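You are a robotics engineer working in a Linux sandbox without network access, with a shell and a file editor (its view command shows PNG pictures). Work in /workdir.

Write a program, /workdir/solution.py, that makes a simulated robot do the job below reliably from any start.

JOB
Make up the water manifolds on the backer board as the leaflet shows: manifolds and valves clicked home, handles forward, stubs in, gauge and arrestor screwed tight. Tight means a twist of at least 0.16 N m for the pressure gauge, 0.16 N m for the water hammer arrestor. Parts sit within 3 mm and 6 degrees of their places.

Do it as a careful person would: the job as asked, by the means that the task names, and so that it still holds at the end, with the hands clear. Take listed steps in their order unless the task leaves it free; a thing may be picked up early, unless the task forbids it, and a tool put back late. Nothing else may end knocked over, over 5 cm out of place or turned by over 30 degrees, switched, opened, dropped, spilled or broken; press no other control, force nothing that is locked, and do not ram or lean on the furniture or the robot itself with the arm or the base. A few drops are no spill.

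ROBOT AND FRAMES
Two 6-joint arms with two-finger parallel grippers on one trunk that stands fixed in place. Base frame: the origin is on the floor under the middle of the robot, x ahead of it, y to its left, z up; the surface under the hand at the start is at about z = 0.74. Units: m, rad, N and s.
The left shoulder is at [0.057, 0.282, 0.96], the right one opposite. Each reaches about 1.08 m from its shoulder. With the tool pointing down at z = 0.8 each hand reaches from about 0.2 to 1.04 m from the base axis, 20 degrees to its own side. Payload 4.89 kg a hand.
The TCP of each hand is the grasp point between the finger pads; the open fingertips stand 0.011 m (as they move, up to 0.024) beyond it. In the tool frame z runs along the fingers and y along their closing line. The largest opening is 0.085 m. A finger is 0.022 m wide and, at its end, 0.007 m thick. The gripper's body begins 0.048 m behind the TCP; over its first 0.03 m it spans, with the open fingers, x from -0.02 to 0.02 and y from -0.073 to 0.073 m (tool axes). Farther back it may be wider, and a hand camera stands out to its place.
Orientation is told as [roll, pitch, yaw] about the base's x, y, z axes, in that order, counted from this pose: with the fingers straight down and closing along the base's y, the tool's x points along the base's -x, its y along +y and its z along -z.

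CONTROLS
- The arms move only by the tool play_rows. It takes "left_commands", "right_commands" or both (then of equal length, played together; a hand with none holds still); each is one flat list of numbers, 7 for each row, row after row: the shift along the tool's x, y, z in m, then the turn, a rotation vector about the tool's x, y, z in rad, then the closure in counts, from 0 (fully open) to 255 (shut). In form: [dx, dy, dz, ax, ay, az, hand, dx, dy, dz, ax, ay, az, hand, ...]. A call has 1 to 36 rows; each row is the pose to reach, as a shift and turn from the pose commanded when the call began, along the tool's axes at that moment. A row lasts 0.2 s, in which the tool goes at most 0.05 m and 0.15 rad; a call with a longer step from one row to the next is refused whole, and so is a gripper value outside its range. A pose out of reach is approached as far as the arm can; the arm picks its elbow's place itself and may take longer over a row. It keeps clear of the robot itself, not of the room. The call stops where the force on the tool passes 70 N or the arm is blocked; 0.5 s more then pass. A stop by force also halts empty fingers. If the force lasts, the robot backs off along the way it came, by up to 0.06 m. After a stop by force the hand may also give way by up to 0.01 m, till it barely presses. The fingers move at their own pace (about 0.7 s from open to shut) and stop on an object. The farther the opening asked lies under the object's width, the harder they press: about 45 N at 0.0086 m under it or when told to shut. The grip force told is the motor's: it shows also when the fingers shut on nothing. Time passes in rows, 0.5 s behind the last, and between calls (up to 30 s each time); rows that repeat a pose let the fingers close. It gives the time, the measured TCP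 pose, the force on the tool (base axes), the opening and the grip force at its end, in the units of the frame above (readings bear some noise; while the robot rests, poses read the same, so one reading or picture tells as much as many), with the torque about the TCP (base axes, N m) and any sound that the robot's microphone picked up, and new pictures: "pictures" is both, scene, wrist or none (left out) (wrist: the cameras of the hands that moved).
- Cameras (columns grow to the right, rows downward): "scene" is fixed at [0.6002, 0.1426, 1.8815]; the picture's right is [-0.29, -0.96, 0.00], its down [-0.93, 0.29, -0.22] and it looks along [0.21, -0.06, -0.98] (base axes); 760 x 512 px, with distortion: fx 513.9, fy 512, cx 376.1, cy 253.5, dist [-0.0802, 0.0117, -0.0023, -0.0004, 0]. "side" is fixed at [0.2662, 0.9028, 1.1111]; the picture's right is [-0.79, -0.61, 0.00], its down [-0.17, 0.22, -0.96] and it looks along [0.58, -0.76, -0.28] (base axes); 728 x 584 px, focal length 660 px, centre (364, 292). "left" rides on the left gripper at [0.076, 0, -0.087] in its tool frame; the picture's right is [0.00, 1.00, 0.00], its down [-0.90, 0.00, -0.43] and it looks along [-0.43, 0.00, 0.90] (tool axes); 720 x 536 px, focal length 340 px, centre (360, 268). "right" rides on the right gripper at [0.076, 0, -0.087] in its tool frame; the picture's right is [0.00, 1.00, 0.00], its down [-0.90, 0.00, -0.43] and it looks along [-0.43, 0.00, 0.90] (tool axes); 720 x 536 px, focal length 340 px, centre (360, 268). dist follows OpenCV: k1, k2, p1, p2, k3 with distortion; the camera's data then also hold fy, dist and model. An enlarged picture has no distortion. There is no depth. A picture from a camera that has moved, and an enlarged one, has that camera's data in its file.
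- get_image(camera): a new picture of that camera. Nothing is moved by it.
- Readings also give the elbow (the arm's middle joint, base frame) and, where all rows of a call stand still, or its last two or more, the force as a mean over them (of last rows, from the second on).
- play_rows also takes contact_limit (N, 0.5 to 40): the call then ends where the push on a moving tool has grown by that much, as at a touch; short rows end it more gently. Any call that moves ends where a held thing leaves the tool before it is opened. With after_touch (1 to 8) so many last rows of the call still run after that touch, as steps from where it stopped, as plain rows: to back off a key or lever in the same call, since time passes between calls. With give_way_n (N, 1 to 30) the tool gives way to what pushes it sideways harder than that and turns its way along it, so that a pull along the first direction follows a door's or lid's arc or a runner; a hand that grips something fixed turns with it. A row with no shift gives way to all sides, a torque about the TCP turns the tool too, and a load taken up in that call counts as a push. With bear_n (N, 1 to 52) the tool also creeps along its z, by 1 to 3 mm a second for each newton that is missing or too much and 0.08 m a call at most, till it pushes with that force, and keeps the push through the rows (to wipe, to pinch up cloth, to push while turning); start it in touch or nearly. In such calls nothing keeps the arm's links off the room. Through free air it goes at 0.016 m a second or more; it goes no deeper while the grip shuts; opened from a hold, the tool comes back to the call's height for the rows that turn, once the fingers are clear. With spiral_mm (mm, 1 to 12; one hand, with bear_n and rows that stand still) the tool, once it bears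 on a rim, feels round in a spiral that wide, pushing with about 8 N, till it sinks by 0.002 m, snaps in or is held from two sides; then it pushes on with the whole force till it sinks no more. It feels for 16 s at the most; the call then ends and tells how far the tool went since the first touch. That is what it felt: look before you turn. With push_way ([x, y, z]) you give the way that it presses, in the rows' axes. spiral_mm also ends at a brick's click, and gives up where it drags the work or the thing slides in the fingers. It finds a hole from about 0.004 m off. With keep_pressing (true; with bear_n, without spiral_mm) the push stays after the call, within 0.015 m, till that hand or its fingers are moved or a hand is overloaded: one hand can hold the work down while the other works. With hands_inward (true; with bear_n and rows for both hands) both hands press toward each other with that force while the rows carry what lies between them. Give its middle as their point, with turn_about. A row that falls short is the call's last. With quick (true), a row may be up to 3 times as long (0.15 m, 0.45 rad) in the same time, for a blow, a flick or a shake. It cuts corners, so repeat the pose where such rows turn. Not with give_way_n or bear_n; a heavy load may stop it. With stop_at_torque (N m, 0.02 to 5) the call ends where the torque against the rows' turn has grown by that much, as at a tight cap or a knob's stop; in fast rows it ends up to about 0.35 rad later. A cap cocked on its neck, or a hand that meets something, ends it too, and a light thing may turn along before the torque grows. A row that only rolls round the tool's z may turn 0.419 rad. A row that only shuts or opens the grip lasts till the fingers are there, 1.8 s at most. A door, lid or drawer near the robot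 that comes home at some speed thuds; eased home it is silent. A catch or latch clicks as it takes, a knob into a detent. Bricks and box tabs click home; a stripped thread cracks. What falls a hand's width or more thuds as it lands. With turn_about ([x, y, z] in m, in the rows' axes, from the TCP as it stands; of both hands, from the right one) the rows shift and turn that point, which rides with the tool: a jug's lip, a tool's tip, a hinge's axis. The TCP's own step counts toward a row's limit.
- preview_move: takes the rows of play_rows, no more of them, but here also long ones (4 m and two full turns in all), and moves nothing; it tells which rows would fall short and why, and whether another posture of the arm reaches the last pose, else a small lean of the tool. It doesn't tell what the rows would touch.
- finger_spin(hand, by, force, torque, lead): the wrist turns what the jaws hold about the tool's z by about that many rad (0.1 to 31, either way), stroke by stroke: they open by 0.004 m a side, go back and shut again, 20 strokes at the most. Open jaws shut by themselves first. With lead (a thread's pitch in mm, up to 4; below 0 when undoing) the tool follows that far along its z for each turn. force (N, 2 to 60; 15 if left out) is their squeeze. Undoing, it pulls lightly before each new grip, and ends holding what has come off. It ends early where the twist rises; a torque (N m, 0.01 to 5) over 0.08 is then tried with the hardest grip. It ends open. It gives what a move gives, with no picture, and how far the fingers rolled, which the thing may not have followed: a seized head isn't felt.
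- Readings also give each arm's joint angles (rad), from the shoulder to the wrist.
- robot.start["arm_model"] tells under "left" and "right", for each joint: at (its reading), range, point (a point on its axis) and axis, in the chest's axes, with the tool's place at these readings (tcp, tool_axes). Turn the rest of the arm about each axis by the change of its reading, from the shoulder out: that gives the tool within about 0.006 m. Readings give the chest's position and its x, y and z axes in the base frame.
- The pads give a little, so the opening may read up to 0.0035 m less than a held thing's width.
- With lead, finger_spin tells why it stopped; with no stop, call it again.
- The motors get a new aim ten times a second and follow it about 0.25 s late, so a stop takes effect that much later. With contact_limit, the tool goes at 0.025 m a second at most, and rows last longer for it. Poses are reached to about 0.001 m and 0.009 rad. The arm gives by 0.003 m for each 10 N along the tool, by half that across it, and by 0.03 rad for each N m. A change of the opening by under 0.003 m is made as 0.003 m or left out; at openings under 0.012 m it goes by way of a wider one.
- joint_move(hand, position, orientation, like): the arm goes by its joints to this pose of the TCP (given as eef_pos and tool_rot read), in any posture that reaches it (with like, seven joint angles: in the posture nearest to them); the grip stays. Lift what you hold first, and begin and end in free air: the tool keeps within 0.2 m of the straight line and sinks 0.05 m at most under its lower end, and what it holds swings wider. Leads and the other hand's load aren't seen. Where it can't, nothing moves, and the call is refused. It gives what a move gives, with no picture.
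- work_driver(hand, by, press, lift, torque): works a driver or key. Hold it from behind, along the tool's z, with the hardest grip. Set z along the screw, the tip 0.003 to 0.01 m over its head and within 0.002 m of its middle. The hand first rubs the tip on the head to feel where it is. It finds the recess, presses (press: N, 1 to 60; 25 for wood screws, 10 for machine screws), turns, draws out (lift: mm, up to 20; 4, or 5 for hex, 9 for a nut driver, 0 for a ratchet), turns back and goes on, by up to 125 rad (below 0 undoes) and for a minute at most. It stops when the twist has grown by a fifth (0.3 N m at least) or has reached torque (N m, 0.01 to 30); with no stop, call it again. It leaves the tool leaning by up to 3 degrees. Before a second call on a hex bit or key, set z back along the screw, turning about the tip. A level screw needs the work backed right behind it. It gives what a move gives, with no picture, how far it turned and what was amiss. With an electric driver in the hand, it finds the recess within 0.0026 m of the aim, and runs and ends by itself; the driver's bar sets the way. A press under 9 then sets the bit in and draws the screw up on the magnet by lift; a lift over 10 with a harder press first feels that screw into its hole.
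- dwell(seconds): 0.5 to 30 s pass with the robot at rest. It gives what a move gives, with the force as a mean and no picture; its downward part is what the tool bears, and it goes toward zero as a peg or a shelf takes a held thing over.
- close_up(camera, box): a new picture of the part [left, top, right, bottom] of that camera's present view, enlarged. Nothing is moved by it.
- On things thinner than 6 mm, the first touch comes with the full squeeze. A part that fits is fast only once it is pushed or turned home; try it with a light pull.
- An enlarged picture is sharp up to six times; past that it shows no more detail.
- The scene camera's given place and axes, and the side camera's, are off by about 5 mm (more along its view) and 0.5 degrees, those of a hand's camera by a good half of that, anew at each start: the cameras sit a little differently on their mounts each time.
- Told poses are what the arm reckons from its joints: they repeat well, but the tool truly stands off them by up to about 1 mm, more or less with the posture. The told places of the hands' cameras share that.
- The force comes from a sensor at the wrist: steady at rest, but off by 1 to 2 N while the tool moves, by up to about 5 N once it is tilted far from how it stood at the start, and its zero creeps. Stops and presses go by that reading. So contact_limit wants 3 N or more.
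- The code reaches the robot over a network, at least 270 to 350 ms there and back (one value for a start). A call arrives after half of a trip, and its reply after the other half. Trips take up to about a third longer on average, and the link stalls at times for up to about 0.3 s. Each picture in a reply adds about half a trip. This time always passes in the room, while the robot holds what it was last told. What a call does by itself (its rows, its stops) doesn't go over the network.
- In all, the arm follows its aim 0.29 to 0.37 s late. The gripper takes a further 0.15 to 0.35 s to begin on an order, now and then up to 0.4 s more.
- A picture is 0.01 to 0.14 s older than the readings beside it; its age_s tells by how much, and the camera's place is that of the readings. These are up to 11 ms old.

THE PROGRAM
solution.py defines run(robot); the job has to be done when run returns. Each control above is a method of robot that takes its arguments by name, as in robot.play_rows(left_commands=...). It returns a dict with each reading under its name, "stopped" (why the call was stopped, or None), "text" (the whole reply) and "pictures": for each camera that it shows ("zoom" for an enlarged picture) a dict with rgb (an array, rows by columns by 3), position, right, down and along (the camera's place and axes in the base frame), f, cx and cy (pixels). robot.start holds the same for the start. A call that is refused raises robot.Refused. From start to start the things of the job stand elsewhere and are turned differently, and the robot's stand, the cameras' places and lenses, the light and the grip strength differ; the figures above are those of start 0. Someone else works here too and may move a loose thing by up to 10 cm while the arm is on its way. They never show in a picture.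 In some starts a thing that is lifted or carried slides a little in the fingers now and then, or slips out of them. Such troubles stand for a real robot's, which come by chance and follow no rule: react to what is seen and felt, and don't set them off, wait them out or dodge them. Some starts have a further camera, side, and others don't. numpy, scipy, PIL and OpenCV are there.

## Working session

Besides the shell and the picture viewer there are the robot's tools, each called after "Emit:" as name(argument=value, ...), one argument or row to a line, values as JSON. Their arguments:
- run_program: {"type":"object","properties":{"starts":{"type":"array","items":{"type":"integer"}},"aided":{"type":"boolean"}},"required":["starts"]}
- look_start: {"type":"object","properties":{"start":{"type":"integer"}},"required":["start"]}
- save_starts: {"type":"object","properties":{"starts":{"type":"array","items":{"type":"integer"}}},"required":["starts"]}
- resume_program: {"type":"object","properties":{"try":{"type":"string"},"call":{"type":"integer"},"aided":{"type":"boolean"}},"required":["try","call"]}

Start 0 reads:
time_s: 0.0
left_eef_pos: [0.5367, 0.2746, 1.0238]
left_tool_rot: [-0.002, -0.002, -0.002]
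left_wrist_force: [0.0, 0.0, 0.0]
left_ft_torque: [0.0, 0.0, 0.0]
left_width: 0.0852
left_grip_force: 0.0
left_joint angles: [0.023, 0.014, 0.0, 1.866, 1.881, 1.571, 0.023]
left_elbow: [0.0659, 0.4129, 1.3851]
right_eef_pos: [0.6846, -0.2783, 1.0096]
right_tool_rot: [0.0, 0.0, -0.001]
right_wrist_force: [0.0, 0.0, 0.0]
right_ft_torque: [0.0, 0.0, 0.0]
right_width: 0.0852
right_grip_force: 0.1
right_joint angles: [0.012, 0.358, 0.0, 1.487, 1.847, 1.571, 0.014]
right_elbow: [0.2091, -0.411, 1.358]
chest position: [0.0001, -0.0, 0.9601]
chest axes: [[1.0, -0.0004, 0.0], [0.0004, 1.0, 0.0], [0.0, 0.0, 1.0]]
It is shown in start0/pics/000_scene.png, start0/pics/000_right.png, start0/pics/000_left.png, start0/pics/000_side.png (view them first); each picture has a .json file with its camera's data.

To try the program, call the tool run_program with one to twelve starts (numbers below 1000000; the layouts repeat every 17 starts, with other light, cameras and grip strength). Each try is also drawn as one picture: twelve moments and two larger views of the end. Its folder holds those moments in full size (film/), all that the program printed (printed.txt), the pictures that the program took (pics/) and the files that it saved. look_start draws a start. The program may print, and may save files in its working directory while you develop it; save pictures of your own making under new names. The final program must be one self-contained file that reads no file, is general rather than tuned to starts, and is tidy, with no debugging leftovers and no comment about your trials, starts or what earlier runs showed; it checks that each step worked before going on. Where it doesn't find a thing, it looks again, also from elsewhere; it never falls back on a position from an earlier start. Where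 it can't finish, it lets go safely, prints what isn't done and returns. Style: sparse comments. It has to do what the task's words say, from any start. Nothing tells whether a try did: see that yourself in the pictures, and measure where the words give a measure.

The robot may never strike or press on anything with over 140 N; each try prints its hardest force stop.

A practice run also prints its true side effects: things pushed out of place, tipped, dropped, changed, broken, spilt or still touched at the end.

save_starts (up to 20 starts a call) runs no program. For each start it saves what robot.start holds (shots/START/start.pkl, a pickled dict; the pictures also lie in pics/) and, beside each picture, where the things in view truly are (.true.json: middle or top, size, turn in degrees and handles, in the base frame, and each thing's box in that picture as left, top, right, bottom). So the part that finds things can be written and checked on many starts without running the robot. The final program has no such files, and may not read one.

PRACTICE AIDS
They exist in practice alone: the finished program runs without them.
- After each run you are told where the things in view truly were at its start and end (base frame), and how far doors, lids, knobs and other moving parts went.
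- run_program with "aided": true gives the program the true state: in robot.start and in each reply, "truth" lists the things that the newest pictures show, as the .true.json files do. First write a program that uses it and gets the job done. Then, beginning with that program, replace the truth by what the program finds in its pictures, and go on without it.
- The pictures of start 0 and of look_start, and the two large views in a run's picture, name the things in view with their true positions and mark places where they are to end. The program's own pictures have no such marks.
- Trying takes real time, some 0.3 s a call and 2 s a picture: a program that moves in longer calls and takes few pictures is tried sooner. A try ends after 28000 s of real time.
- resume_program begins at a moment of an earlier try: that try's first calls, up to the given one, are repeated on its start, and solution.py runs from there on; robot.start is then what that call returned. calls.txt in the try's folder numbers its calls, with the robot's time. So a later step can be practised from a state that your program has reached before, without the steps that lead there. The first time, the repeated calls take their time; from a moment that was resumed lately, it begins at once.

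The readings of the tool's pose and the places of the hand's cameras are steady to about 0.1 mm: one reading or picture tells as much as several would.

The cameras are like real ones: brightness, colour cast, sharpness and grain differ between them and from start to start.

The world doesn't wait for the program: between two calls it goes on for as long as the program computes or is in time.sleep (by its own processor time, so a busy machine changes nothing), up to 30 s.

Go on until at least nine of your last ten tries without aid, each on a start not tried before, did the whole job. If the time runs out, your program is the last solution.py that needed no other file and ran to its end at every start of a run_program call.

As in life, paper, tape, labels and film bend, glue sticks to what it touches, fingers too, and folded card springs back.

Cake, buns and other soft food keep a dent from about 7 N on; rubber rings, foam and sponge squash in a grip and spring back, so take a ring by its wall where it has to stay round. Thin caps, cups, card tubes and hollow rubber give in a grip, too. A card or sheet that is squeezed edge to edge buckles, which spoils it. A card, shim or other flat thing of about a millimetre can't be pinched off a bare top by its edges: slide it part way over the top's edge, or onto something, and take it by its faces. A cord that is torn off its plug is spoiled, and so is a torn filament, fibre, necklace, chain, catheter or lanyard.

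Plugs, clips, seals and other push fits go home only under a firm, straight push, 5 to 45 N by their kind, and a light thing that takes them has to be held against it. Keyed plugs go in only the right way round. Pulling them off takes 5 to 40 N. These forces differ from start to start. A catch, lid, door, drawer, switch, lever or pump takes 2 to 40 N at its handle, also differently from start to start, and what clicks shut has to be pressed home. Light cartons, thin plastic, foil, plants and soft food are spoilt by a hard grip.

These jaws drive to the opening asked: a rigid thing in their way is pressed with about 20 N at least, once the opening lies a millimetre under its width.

```bash
cd /workdir; ls -laR . | head -60; cat start0/pics/*.json; nproc; free -g; python3 -V
```

```text
.:
total 16
drwxr-xr-x  4 agent agent 4096 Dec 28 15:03 .
drwxr-xr-x 22 root  root  4096 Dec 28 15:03 ..
drwxr-xr-x  2 agent agent 4096 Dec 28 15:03 pics
drwxr-xr-x  3 agent agent 4096 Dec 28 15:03 start0

./pics:
total 8
drwxr-xr-x 2 agent agent 4096 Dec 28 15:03 .
drwxr-xr-x 4 agent agent 4096 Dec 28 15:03 ..

./start0:
total 12
drwxr-xr-x 3 agent agent 4096 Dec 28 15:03 .
drwxr-xr-x 4 agent agent 4096 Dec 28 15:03 ..
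drwxr-xr-x 2 agent agent 4096 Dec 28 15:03 pics

./start0/pics:
total 2460
drwxr-xr-x 2 agent agent   4096 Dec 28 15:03 .
drwxr-xr-x 3 agent agent   4096 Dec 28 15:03 ..
-rw-r--r-- 1 agent agent    194 Jan  1  1970 000_left.json
-rw-r--r-- 1 agent agent 584674 Jan  1  1970 000_left.png
-rw-r--r-- 1 agent agent    196 Jan  1  1970 000_right.json
-rw-r--r-- 1 agent agent 541755 Jan  1  1970 000_right.png
-rw-r--r-- 1 agent agent    278 Jan  1  1970 000_scene.json
-rw-r--r-- 1 agent agent 651634 Jan  1  1970 000_scene.png
-rw-r--r-- 1 agent agent    196 Jan  1  1970 000_side.json
-rw-r--r-- 1 agent agent 707723 Jan  1  1970 000_side.png
{"position": [0.4604, 0.2747, 1.112], "right": [0.0012, 1.0, -0.0007], "down": [0.9024, -0.0008, 0.431], "along": [0.431, -0.0011, -0.9024], "f": 340.2, "cx": 360.0, "cy": 268.0, "age_s": 0.112}{"position": [0.6089, -0.2784, 1.0959], "right": [0.0023, 1.0, 0.0011], "down": [0.9027, -0.0025, 0.4304], "along": [0.4304, 0.0001, -0.9027], "f": 340.2, "cx": 360.0, "cy": 268.0, "age_s": 0.121}{"position": [0.6002, 0.1426, 1.8815], "right": [-0.2949, -0.9555, 0.0], "down": [-0.9325, 0.2878, -0.218], "along": [0.2083, -0.0643, -0.9759], "f": 513.9, "cx": 376.1, "cy": 253.5, "fy": 512.0, "dist": [-0.0802, 0.0117, -0.0023, -0.0004, 0], "model": "radial", "age_s": 0.105}{"position": [0.2662, 0.9028, 1.1111], "right": [-0.7925, -0.6098, 0.0], "down": [-0.1722, 0.2238, -0.9593], "along": [0.585, -0.7603, -0.2824], "f": 660.0, "cx": 364.0, "cy": 292.0, "age_s": 0.1}2
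               total        used        free      shared  buff/cache   available
Mem:               3           0           3           0           0           3
Swap:              0           0           0
Python 3.13.15
```

View /workdir/start0/pics/000_scene.png

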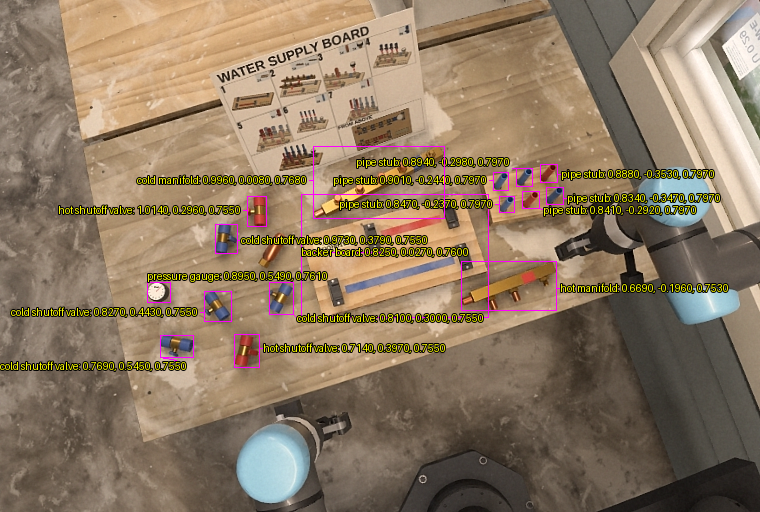

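View /workdir/start0/pics/000_right.png

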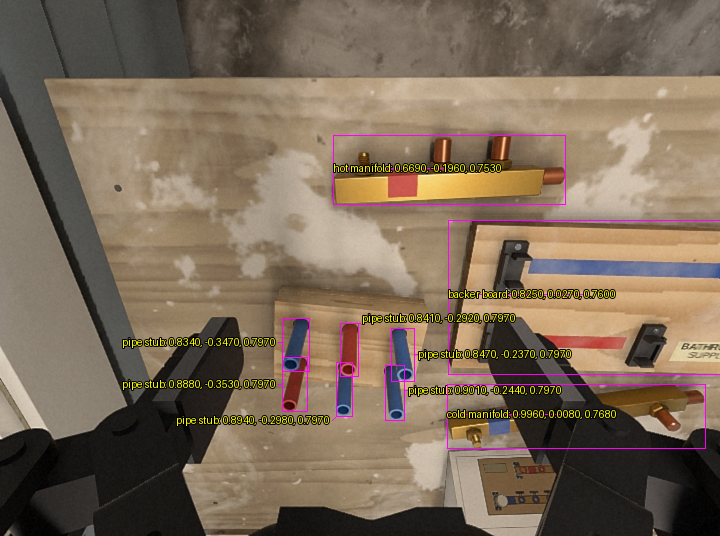

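View /workdir/start0/pics/000_left.png

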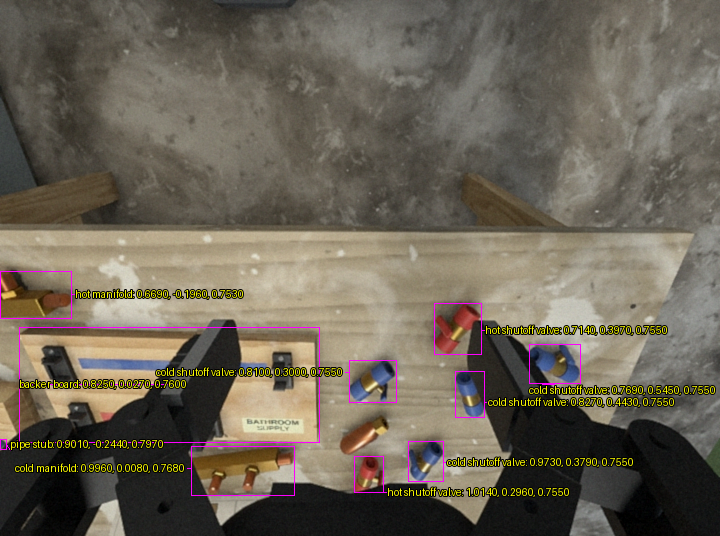

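View /workdir/start0/pics/000_side.png

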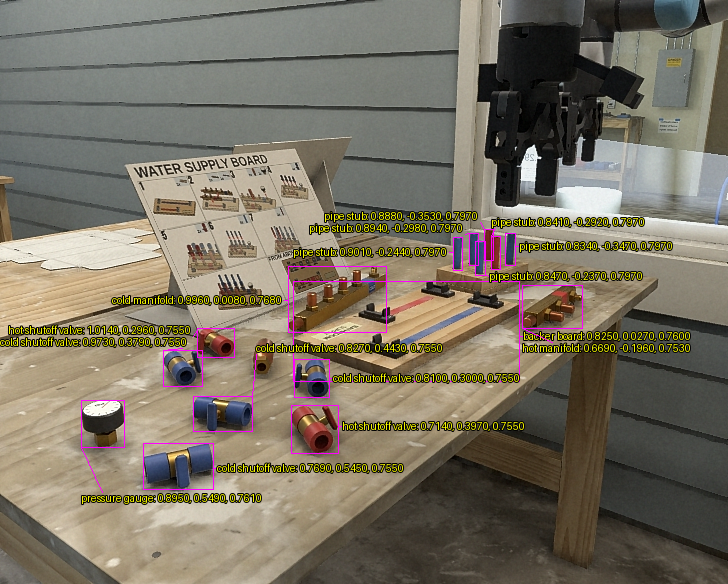

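Emit:
save_starts(
  starts=[0,1,2,3,4,5,6,7,8,9,10,11,12,13,14,15,16],
)

```text
shots/0: start.pkl, pics/000_scene.true.json, pics/000_right.true.json, pics/000_left.true.json, pics/000_side.true.json
shots/1: start.pkl, pics/000_scene.true.json, pics/000_right.true.json, pics/000_left.true.json, pics/000_side.true.json
shots/2: start.pkl, pics/000_scene.true.json, pics/000_right.true.json, pics/000_left.true.json, pics/000_side.true.json
shots/3: start.pkl, pics/000_scene.true.json, pics/000_right.true.json, pics/000_left.true.json, pics/000_side.true.json
shots/4: start.pkl, pics/000_scene.true.json, pics/000_right.true.json, pics/000_left.true.json, pics/000_side.true.json
shots/5: start.pkl, pics/000_scene.true.json, pics/000_right.true.json, pics/000_left.true.json, pics/000_side.true.json
shots/6: start.pkl, pics/000_scene.true.json, pics/000_right.true.json, pics/000_left.true.json, pics/000_side.true.json
shots/7: start.pkl, pics/000_scene.true.json, pics/000_right.true.json, pics/000_left.true.json, pics/000_side.true.json
shots/8: start.pkl, pics/000_scene.true.json, pics/000_right.true.json, pics/000_left.true.json, pics/000_side.true.json
shots/9: start.pkl, pics/000_scene.true.json, pics/000_right.true.json, pics/000_left.true.json, pics/000_side.true.json
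shots/10: start.pkl, pics/000_scene.true.json, pics/000_right.true.json, pics/000_left.true.json, pics/000_side.true.json
shots/11: start.pkl, pics/000_scene.true.json, pics/000_right.true.json, pics/000_left.true.json, pics/000_side.true.json
shots/12: start.pkl, pics/000_scene.true.json, pics/000_right.true.json, pics/000_left.true.json, pics/000_side.true.json
shots/13: start.pkl, pics/000_scene.true.json, pics/000_right.true.json, pics/000_left.true.json, pics/000_side.true.json
shots/14: start.pkl, pics/000_scene.true.json, pics/000_right.true.json, pics/000_left.true.json, pics/000_side.true.json
shots/15: start.pkl, pics/000_scene.true.json, pics/000_right.true.json, pics/000_left.true.json, pics/000_side.true.json
shots/16: start.pkl, pics/000_scene.true.json, pics/000_right.true.json, pics/000_left.true.json, pics/000_side.true.json
```

```bash
cd /workdir; ls shots/0 shots/0/pics; cat shots/0/pics/000_scene.true.json; echo; python3 -c "
import pickle
d=pickle.load(open('shots/0/start.pkl','rb'))
for k,v in d.items():
    if k=='pictures':
        for c,p in v.items(): print(c,{a:(b if a!='rgb' else b.shape) for a,b in p.items()})
    else: print(k,':',v)
"; pip list 2>/dev/null
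```

```text
shots/0:
pics
start.pkl

shots/0/pics:
000_left.json
000_left.png
000_left.true.json
000_right.json
000_right.png
000_right.true.json
000_scene.json
000_scene.png
000_scene.true.json
000_side.json
000_side.png
000_side.true.json
{"time_s": 0.0, "things": [{"name": "backer board", "centre": [0.825, 0.027, 0.76], "size": [0.38, 0.19, 0.04], "yaw": 88.0, "tilt": 0, "foot_top_z": [0.74, 0.78], "box": [301, 194, 488, 317]}, {"name": "pipe stub", "centre": [0.847, -0.237, 0.797], "size": [0.016, 0.016, 0.09], "yaw": 173.0, "tilt": 0, "foot_top_z": [0.752, 0.842], "box": [499, 196, 514, 212]}, {"name": "pipe stub", "centre": [0.894, -0.298, 0.797], "size": [0.016, 0.016, 0.09], "yaw": 173.0, "tilt": 0, "foot_top_z": [0.752, 0.842], "box": [516, 168, 532, 186]}, {"name": "pipe stub", "centre": [0.834, -0.347, 0.797], "size": [0.016, 0.016, 0.09], "yaw": 173.0, "tilt": 0, "foot_top_z": [0.752, 0.842], "box": [546, 187, 563, 204]}, {"name": "pipe stub", "centre": [0.901, -0.244, 0.797], "size": [0.016, 0.016, 0.09], "yaw": 173.0, "tilt": 0, "foot_top_z": [0.752, 0.842], "box": [493, 172, 508, 190]}, {"name": "pipe stub", "centre": [0.841, -0.292, 0.797], "size": [0.016, 0.016, 0.09], "yaw": 173.0, "tilt": 0, "foot_top_z": [0.752, 0.842], "box": [522, 191, 539, 208]}, {"name": "pipe stub", "centre": [0.888, -0.353, 0.797], "size": [0.016, 0.016, 0.09], "yaw": 173.0, "tilt": 0, "foot_top_z": [0.752, 0.842], "box": [540, 164, 557, 182]}, {"name": "cold manifold", "centre": [0.996, 0.008, 0.768], "size": [0.332, 0.026, 0.056], "yaw": -79.0, "tilt": 0, "foot_top_z": [0.74, 0.796], "box": [313, 146, 444, 218]}, {"name": "cold shutoff valve", "centre": [0.973, 0.379, 0.755], "size": [0.034, 0.042, 0.064], "yaw": 68.0, "tilt": 90, "foot_top_z": [0.734, 0.775], "box": [215, 224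, 237, 253]}, {"name": "cold shutoff valve", "centre": [0.81, 0.3, 0.755], "size": [0.034, 0.042, 0.064], "yaw": -135.0, "tilt": 90, "foot_top_z": [0.734, 0.775], "box": [269, 282, 293, 314]}, {"name": "cold shutoff valve", "centre": [0.769, 0.545, 0.755], "size": [0.034, 0.042, 0.064], "yaw": -28.0, "tilt": 90, "foot_top_z": [0.734, 0.775], "box": [160, 335, 193, 357]}, {"name": "cold shutoff valve", "centre": [0.827, 0.443, 0.755], "size": [0.034, 0.042, 0.064], "yaw": -70.0, "tilt": 90, "foot_top_z": [0.734, 0.775], "box": [204, 291, 231, 321]}, {"name": "pressure gauge", "centre": [0.895, 0.549, 0.761], "size": [0.043, 0.042, 0.042], "yaw": 74.0, "tilt": 0, "foot_top_z": [0.74, 0.782], "box": [147, 282, 170, 302]}, {"name": "hot manifold", "centre": [0.669, -0.196, 0.753], "size": [0.222, 0.026, 0.056], "yaw": -88.0, "tilt": 90, "foot_top_z": [0.74, 0.766], "box": [461, 261, 556, 310]}, {"name": "hot shutoff valve", "centre": [1.014, 0.296, 0.755], "size": [0.034, 0.042, 0.064], "yaw": -103.0, "tilt": 90, "foot_top_z": [0.734, 0.775], "box": [247, 196, 266, 226]}, {"name": "hot shutoff valve", "centre": [0.714, 0.397, 0.755], "size": [0.034, 0.042, 0.064], "yaw": 62.0, "tilt": 90, "foot_top_z": [0.732, 0.779], "box": [234, 334, 259, 367]}]}
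stopped : None
text : time_s: 0.0
left_eef_pos: [0.5367, 0.2746, 1.0238]
left_tool_rot: [-0.002, -0.002, -0.002]
left_wrist_force: [0.0, 0.0, 0.0]
left_ft_torque: [0.0, 0.0, 0.0]
left_width: 0.0852
left_grip_force: 0.0
left_joint angles: [0.023, 0.014, 0.0, 1.866, 1.881, 1.571, 0.023]
left_elbow: [0.0659, 0.4129, 1.3851]
right_eef_pos: [0.6846, -0.2783, 1.0096]
right_tool_rot: [0.0, 0.0, -0.001]
right_wrist_force: [0.0, 0.0, 0.0]
right_ft_torque: [0.0, 0.0, 0.0]
right_width: 0.0852
right_grip_force: 0.1
right_joint angles: [0.012, 0.358, 0.0, 1.487, 1.847, 1.571, 0.014]
right_elbow: [0.2091, -0.411, 1.358]
chest position: [0.0001, -0.0, 0.9601]
chest axes: [[1.0, -0.0004, 0.0], [0.0004, 1.0, 0.0], [0.0, 0.0, 1.0]]
time_s : 0.0
left_eef_pos : [0.5367, 0.2746, 1.0238]
left_tool_rot : [-0.002, -0.002, -0.002]
left_wrist_force : [0.0, 0.0, 0.0]
left_ft_torque : [0.0, 0.0, 0.0]
left_width : 0.0852
left_grip_force : 0.0
left_joint angles : [0.023, 0.014, 0.0, 1.866, 1.881, 1.571, 0.023]
left_elbow : [0.0659, 0.4129, 1.3851]
right_eef_pos : [0.6846, -0.2783, 1.0096]
right_tool_rot : [0.0, 0.0, -0.001]
right_wrist_force : [0.0, 0.0, 0.0]
right_ft_torque : [0.0, 0.0, 0.0]
right_width : 0.0852
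right_grip_force : 0.1
right_joint angles : [0.012, 0.358, 0.0, 1.487, 1.847, 1.571, 0.014]
right_elbow : [0.2091, -0.411, 1.358]
chest position : [0.0001, -0.0, 0.9601]
chest axes : [[1.0, -0.0004, 0.0], [0.0004, 1.0, 0.0], [0.0, 0.0, 1.0]]
scene {'position': array([0.6002, 0.1426, 1.8815]), 'right': array([-0.2949, -0.9555,  0.    ]), 'down': array([-0.9325,  0.2878, -0.218 ]), 'along': array([ 0.2083, -0.0643, -0.9759]), 'f': 513.9, 'cx': 376.1, 'cy': 253.5, 'fy': 512.0, 'dist': array([-0.0802,  0.0117, -0.0023, -0.0004,  0.    ]), 'model': 'radial', 'age_s': 0.105, 'rgb': (512, 760, 3)}
right {'position': array([ 0.6089, -0.2784,  1.0959]), 'right': array([0.0023, 1.    , 0.0011]), 'down': array([ 0.9027, -0.0025,  0.4304]), 'along': array([ 4.304e-01,  1.000e-04, -9.027e-01]), 'f': 340.2, 'cx': 360.0, 'cy': 268.0, 'age_s': 0.121, 'rgb': (536, 720, 3)}
left {'position': array([0.4604, 0.2747, 1.112 ]), 'right': array([ 1.2e-03,  1.0e+00, -7.0e-04]), 'down': array([ 9.024e-01, -8.000e-04,  4.310e-01]), 'along': array([ 0.431 , -0.0011, -0.9024]), 'f': 340.2, 'cx': 360.0, 'cy': 268.0, 'age_s': 0.112, 'rgb': (536, 720, 3)}
side {'position': array([0.2662, 0.9028, 1.1111]), 'right': array([-0.7925, -0.6098,  0.    ]), 'down': array([-0.1722,  0.2238, -0.9593]), 'along': array([ 0.585 , -0.7603, -0.2824]), 'f': 660.0, 'cx': 364.0, 'cy': 292.0, 'age_s': 0.1, 'rgb': (584, 728, 3)}
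arm_model : {'left': {'at': [0.02286, 0.01431, 0.0, 1.86541, 1.88059, 1.56992, 0.02217], 'range': [[-2.96706, 2.96706], [-1.65806, 1.95477], [0.0, 0.0], [0.03491, 2.86234], [-1.15192, 4.76475], [-2.96706, 2.96706], [-3.05433, 3.05433]], 'point': [[0.06, 0.42, 0.0], [0.0568, 0.282, 0.0], [0.0568, 0.282, 0.0], [0.0659, 0.4129, 0.425], [0.4393, 0.4043, 0.3058], [0.4364, 0.2773, 0.3058], [0.5364, 0.275, 0.2059]], 'axis': [[0.0, 0.0, -1.0], [0.0229, 0.9997, 0.0], [0.0, 0.0, 0.0], [0.0229, 0.9997, 0.0], [-0.0229, -0.9997, 0.0], [0.9997, -0.0229, 0.001], [-0.0009, 0.0009, 1.0]], 'slides': [False, False, False, False, False, False, False], 'tcp': [0.5366, 0.2748, 0.0638], 'tool_axes': [[-1.0, 0.0008, -0.0009], [0.0008, 1.0, -0.0009], [0.0009, -0.0009, -1.0]]}, 'right': {'at': [0.01239, 0.35867, 0.0, 1.48685, 1.84603, 1.56992, 0.01449], 'range': [[-2.96706, 2.96706], [-1.65806, 1.95477], [0.0, 0.0], [0.03491, 2.86234], [-1.15192, 4.76475], [-2.96706, 2.96706], [-3.05433, 3.05433]], 'point': [[0.06, -0.42, 0.0], [0.0583, -0.282, 0.0], [0.0583, -0.282, 0.0], [0.2091, -0.4112, 0.398], [0.5863, -0.4065, 0.2916], [0.5848, -0.2795, 0.2916], [0.6848, -0.2782, 0.1917]], 'axis': [[0.0, 0.0, 1.0], [-0.0124, 0.9999, 0.0], [0.0, 0.0, 0.0], [-0.0124, 0.9999, 0.0], [0.0124, -0.9999, 0.0], [-0.9999, -0.0124, -0.0005], [0.0005, 0.0008, -1.0]], 'slides': [False, False, False, False, False, False, False], 'tcp': [0.6849, -0.278, 0.0496], 'tool_axes': [[-1.0, 0.002, -0.0005], [0.002, 1.0, 0.0008], [0.0005, 0.0008, -1.0]]}}
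```

```bash
cd /workdir; mkdir -p tmp; python3 -c "
import numpy, scipy, cv2, PIL; print(numpy.__version__, scipy.__version__, cv2.__version__, PIL.__version__)
import importlib
for m in ['torch','numba','sklearn','mujoco','matplotlib','jax','skimage']:
    try: importlib.import_module(m); print(m,'yes')
    except Exception as e: print(m,'no')
from PIL import Image
for j,rng in enumerate([range(0,6),range(6,12),range(12,17)]):
    W=Image.new('RGB',(760*2,512*3))
    for k,i in enumerate(rng):
        im=Image.open(f'shots/{i}/pics/000_scene.png')
        print(i, im.size)
        W.paste(im,((k%2)*760,(k//2)*512))
    W.save(f'tmp/m{j}.png')
"; which gcc g++ cc clang
```

```text
2.3.5 1.16.1 4.12.0 12.3.0
torch no
numba no
sklearn no
mujoco yes
matplotlib no
jax no
skimage no
0 (760, 512)
1 (760, 512)
2 (760, 512)
3 (760, 512)
4 (760, 512)
5 (760, 512)
6 (760, 512)
7 (760, 512)
8 (760, 512)
9 (760, 512)
10 (760, 512)
11 (760, 512)
12 (760, 512)
13 (760, 512)
14 (760, 512)
15 (760, 512)
16 (760, 512)which: no gcc in (/usr/local/sbin:/usr/local/bin:/usr/sbin:/usr/bin:/sbin:/bin)
which: no g++ in (/usr/local/sbin:/usr/local/bin:/usr/sbin:/usr/bin:/sbin:/bin)
which: no cc in (/usr/local/sbin:/usr/local/bin:/usr/sbin:/usr/bin:/sbin:/bin)
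which: no clang in (/usr/local/sbin:/usr/local/bin:/usr/sbin:/usr/bin:/sbin:/bin)
```

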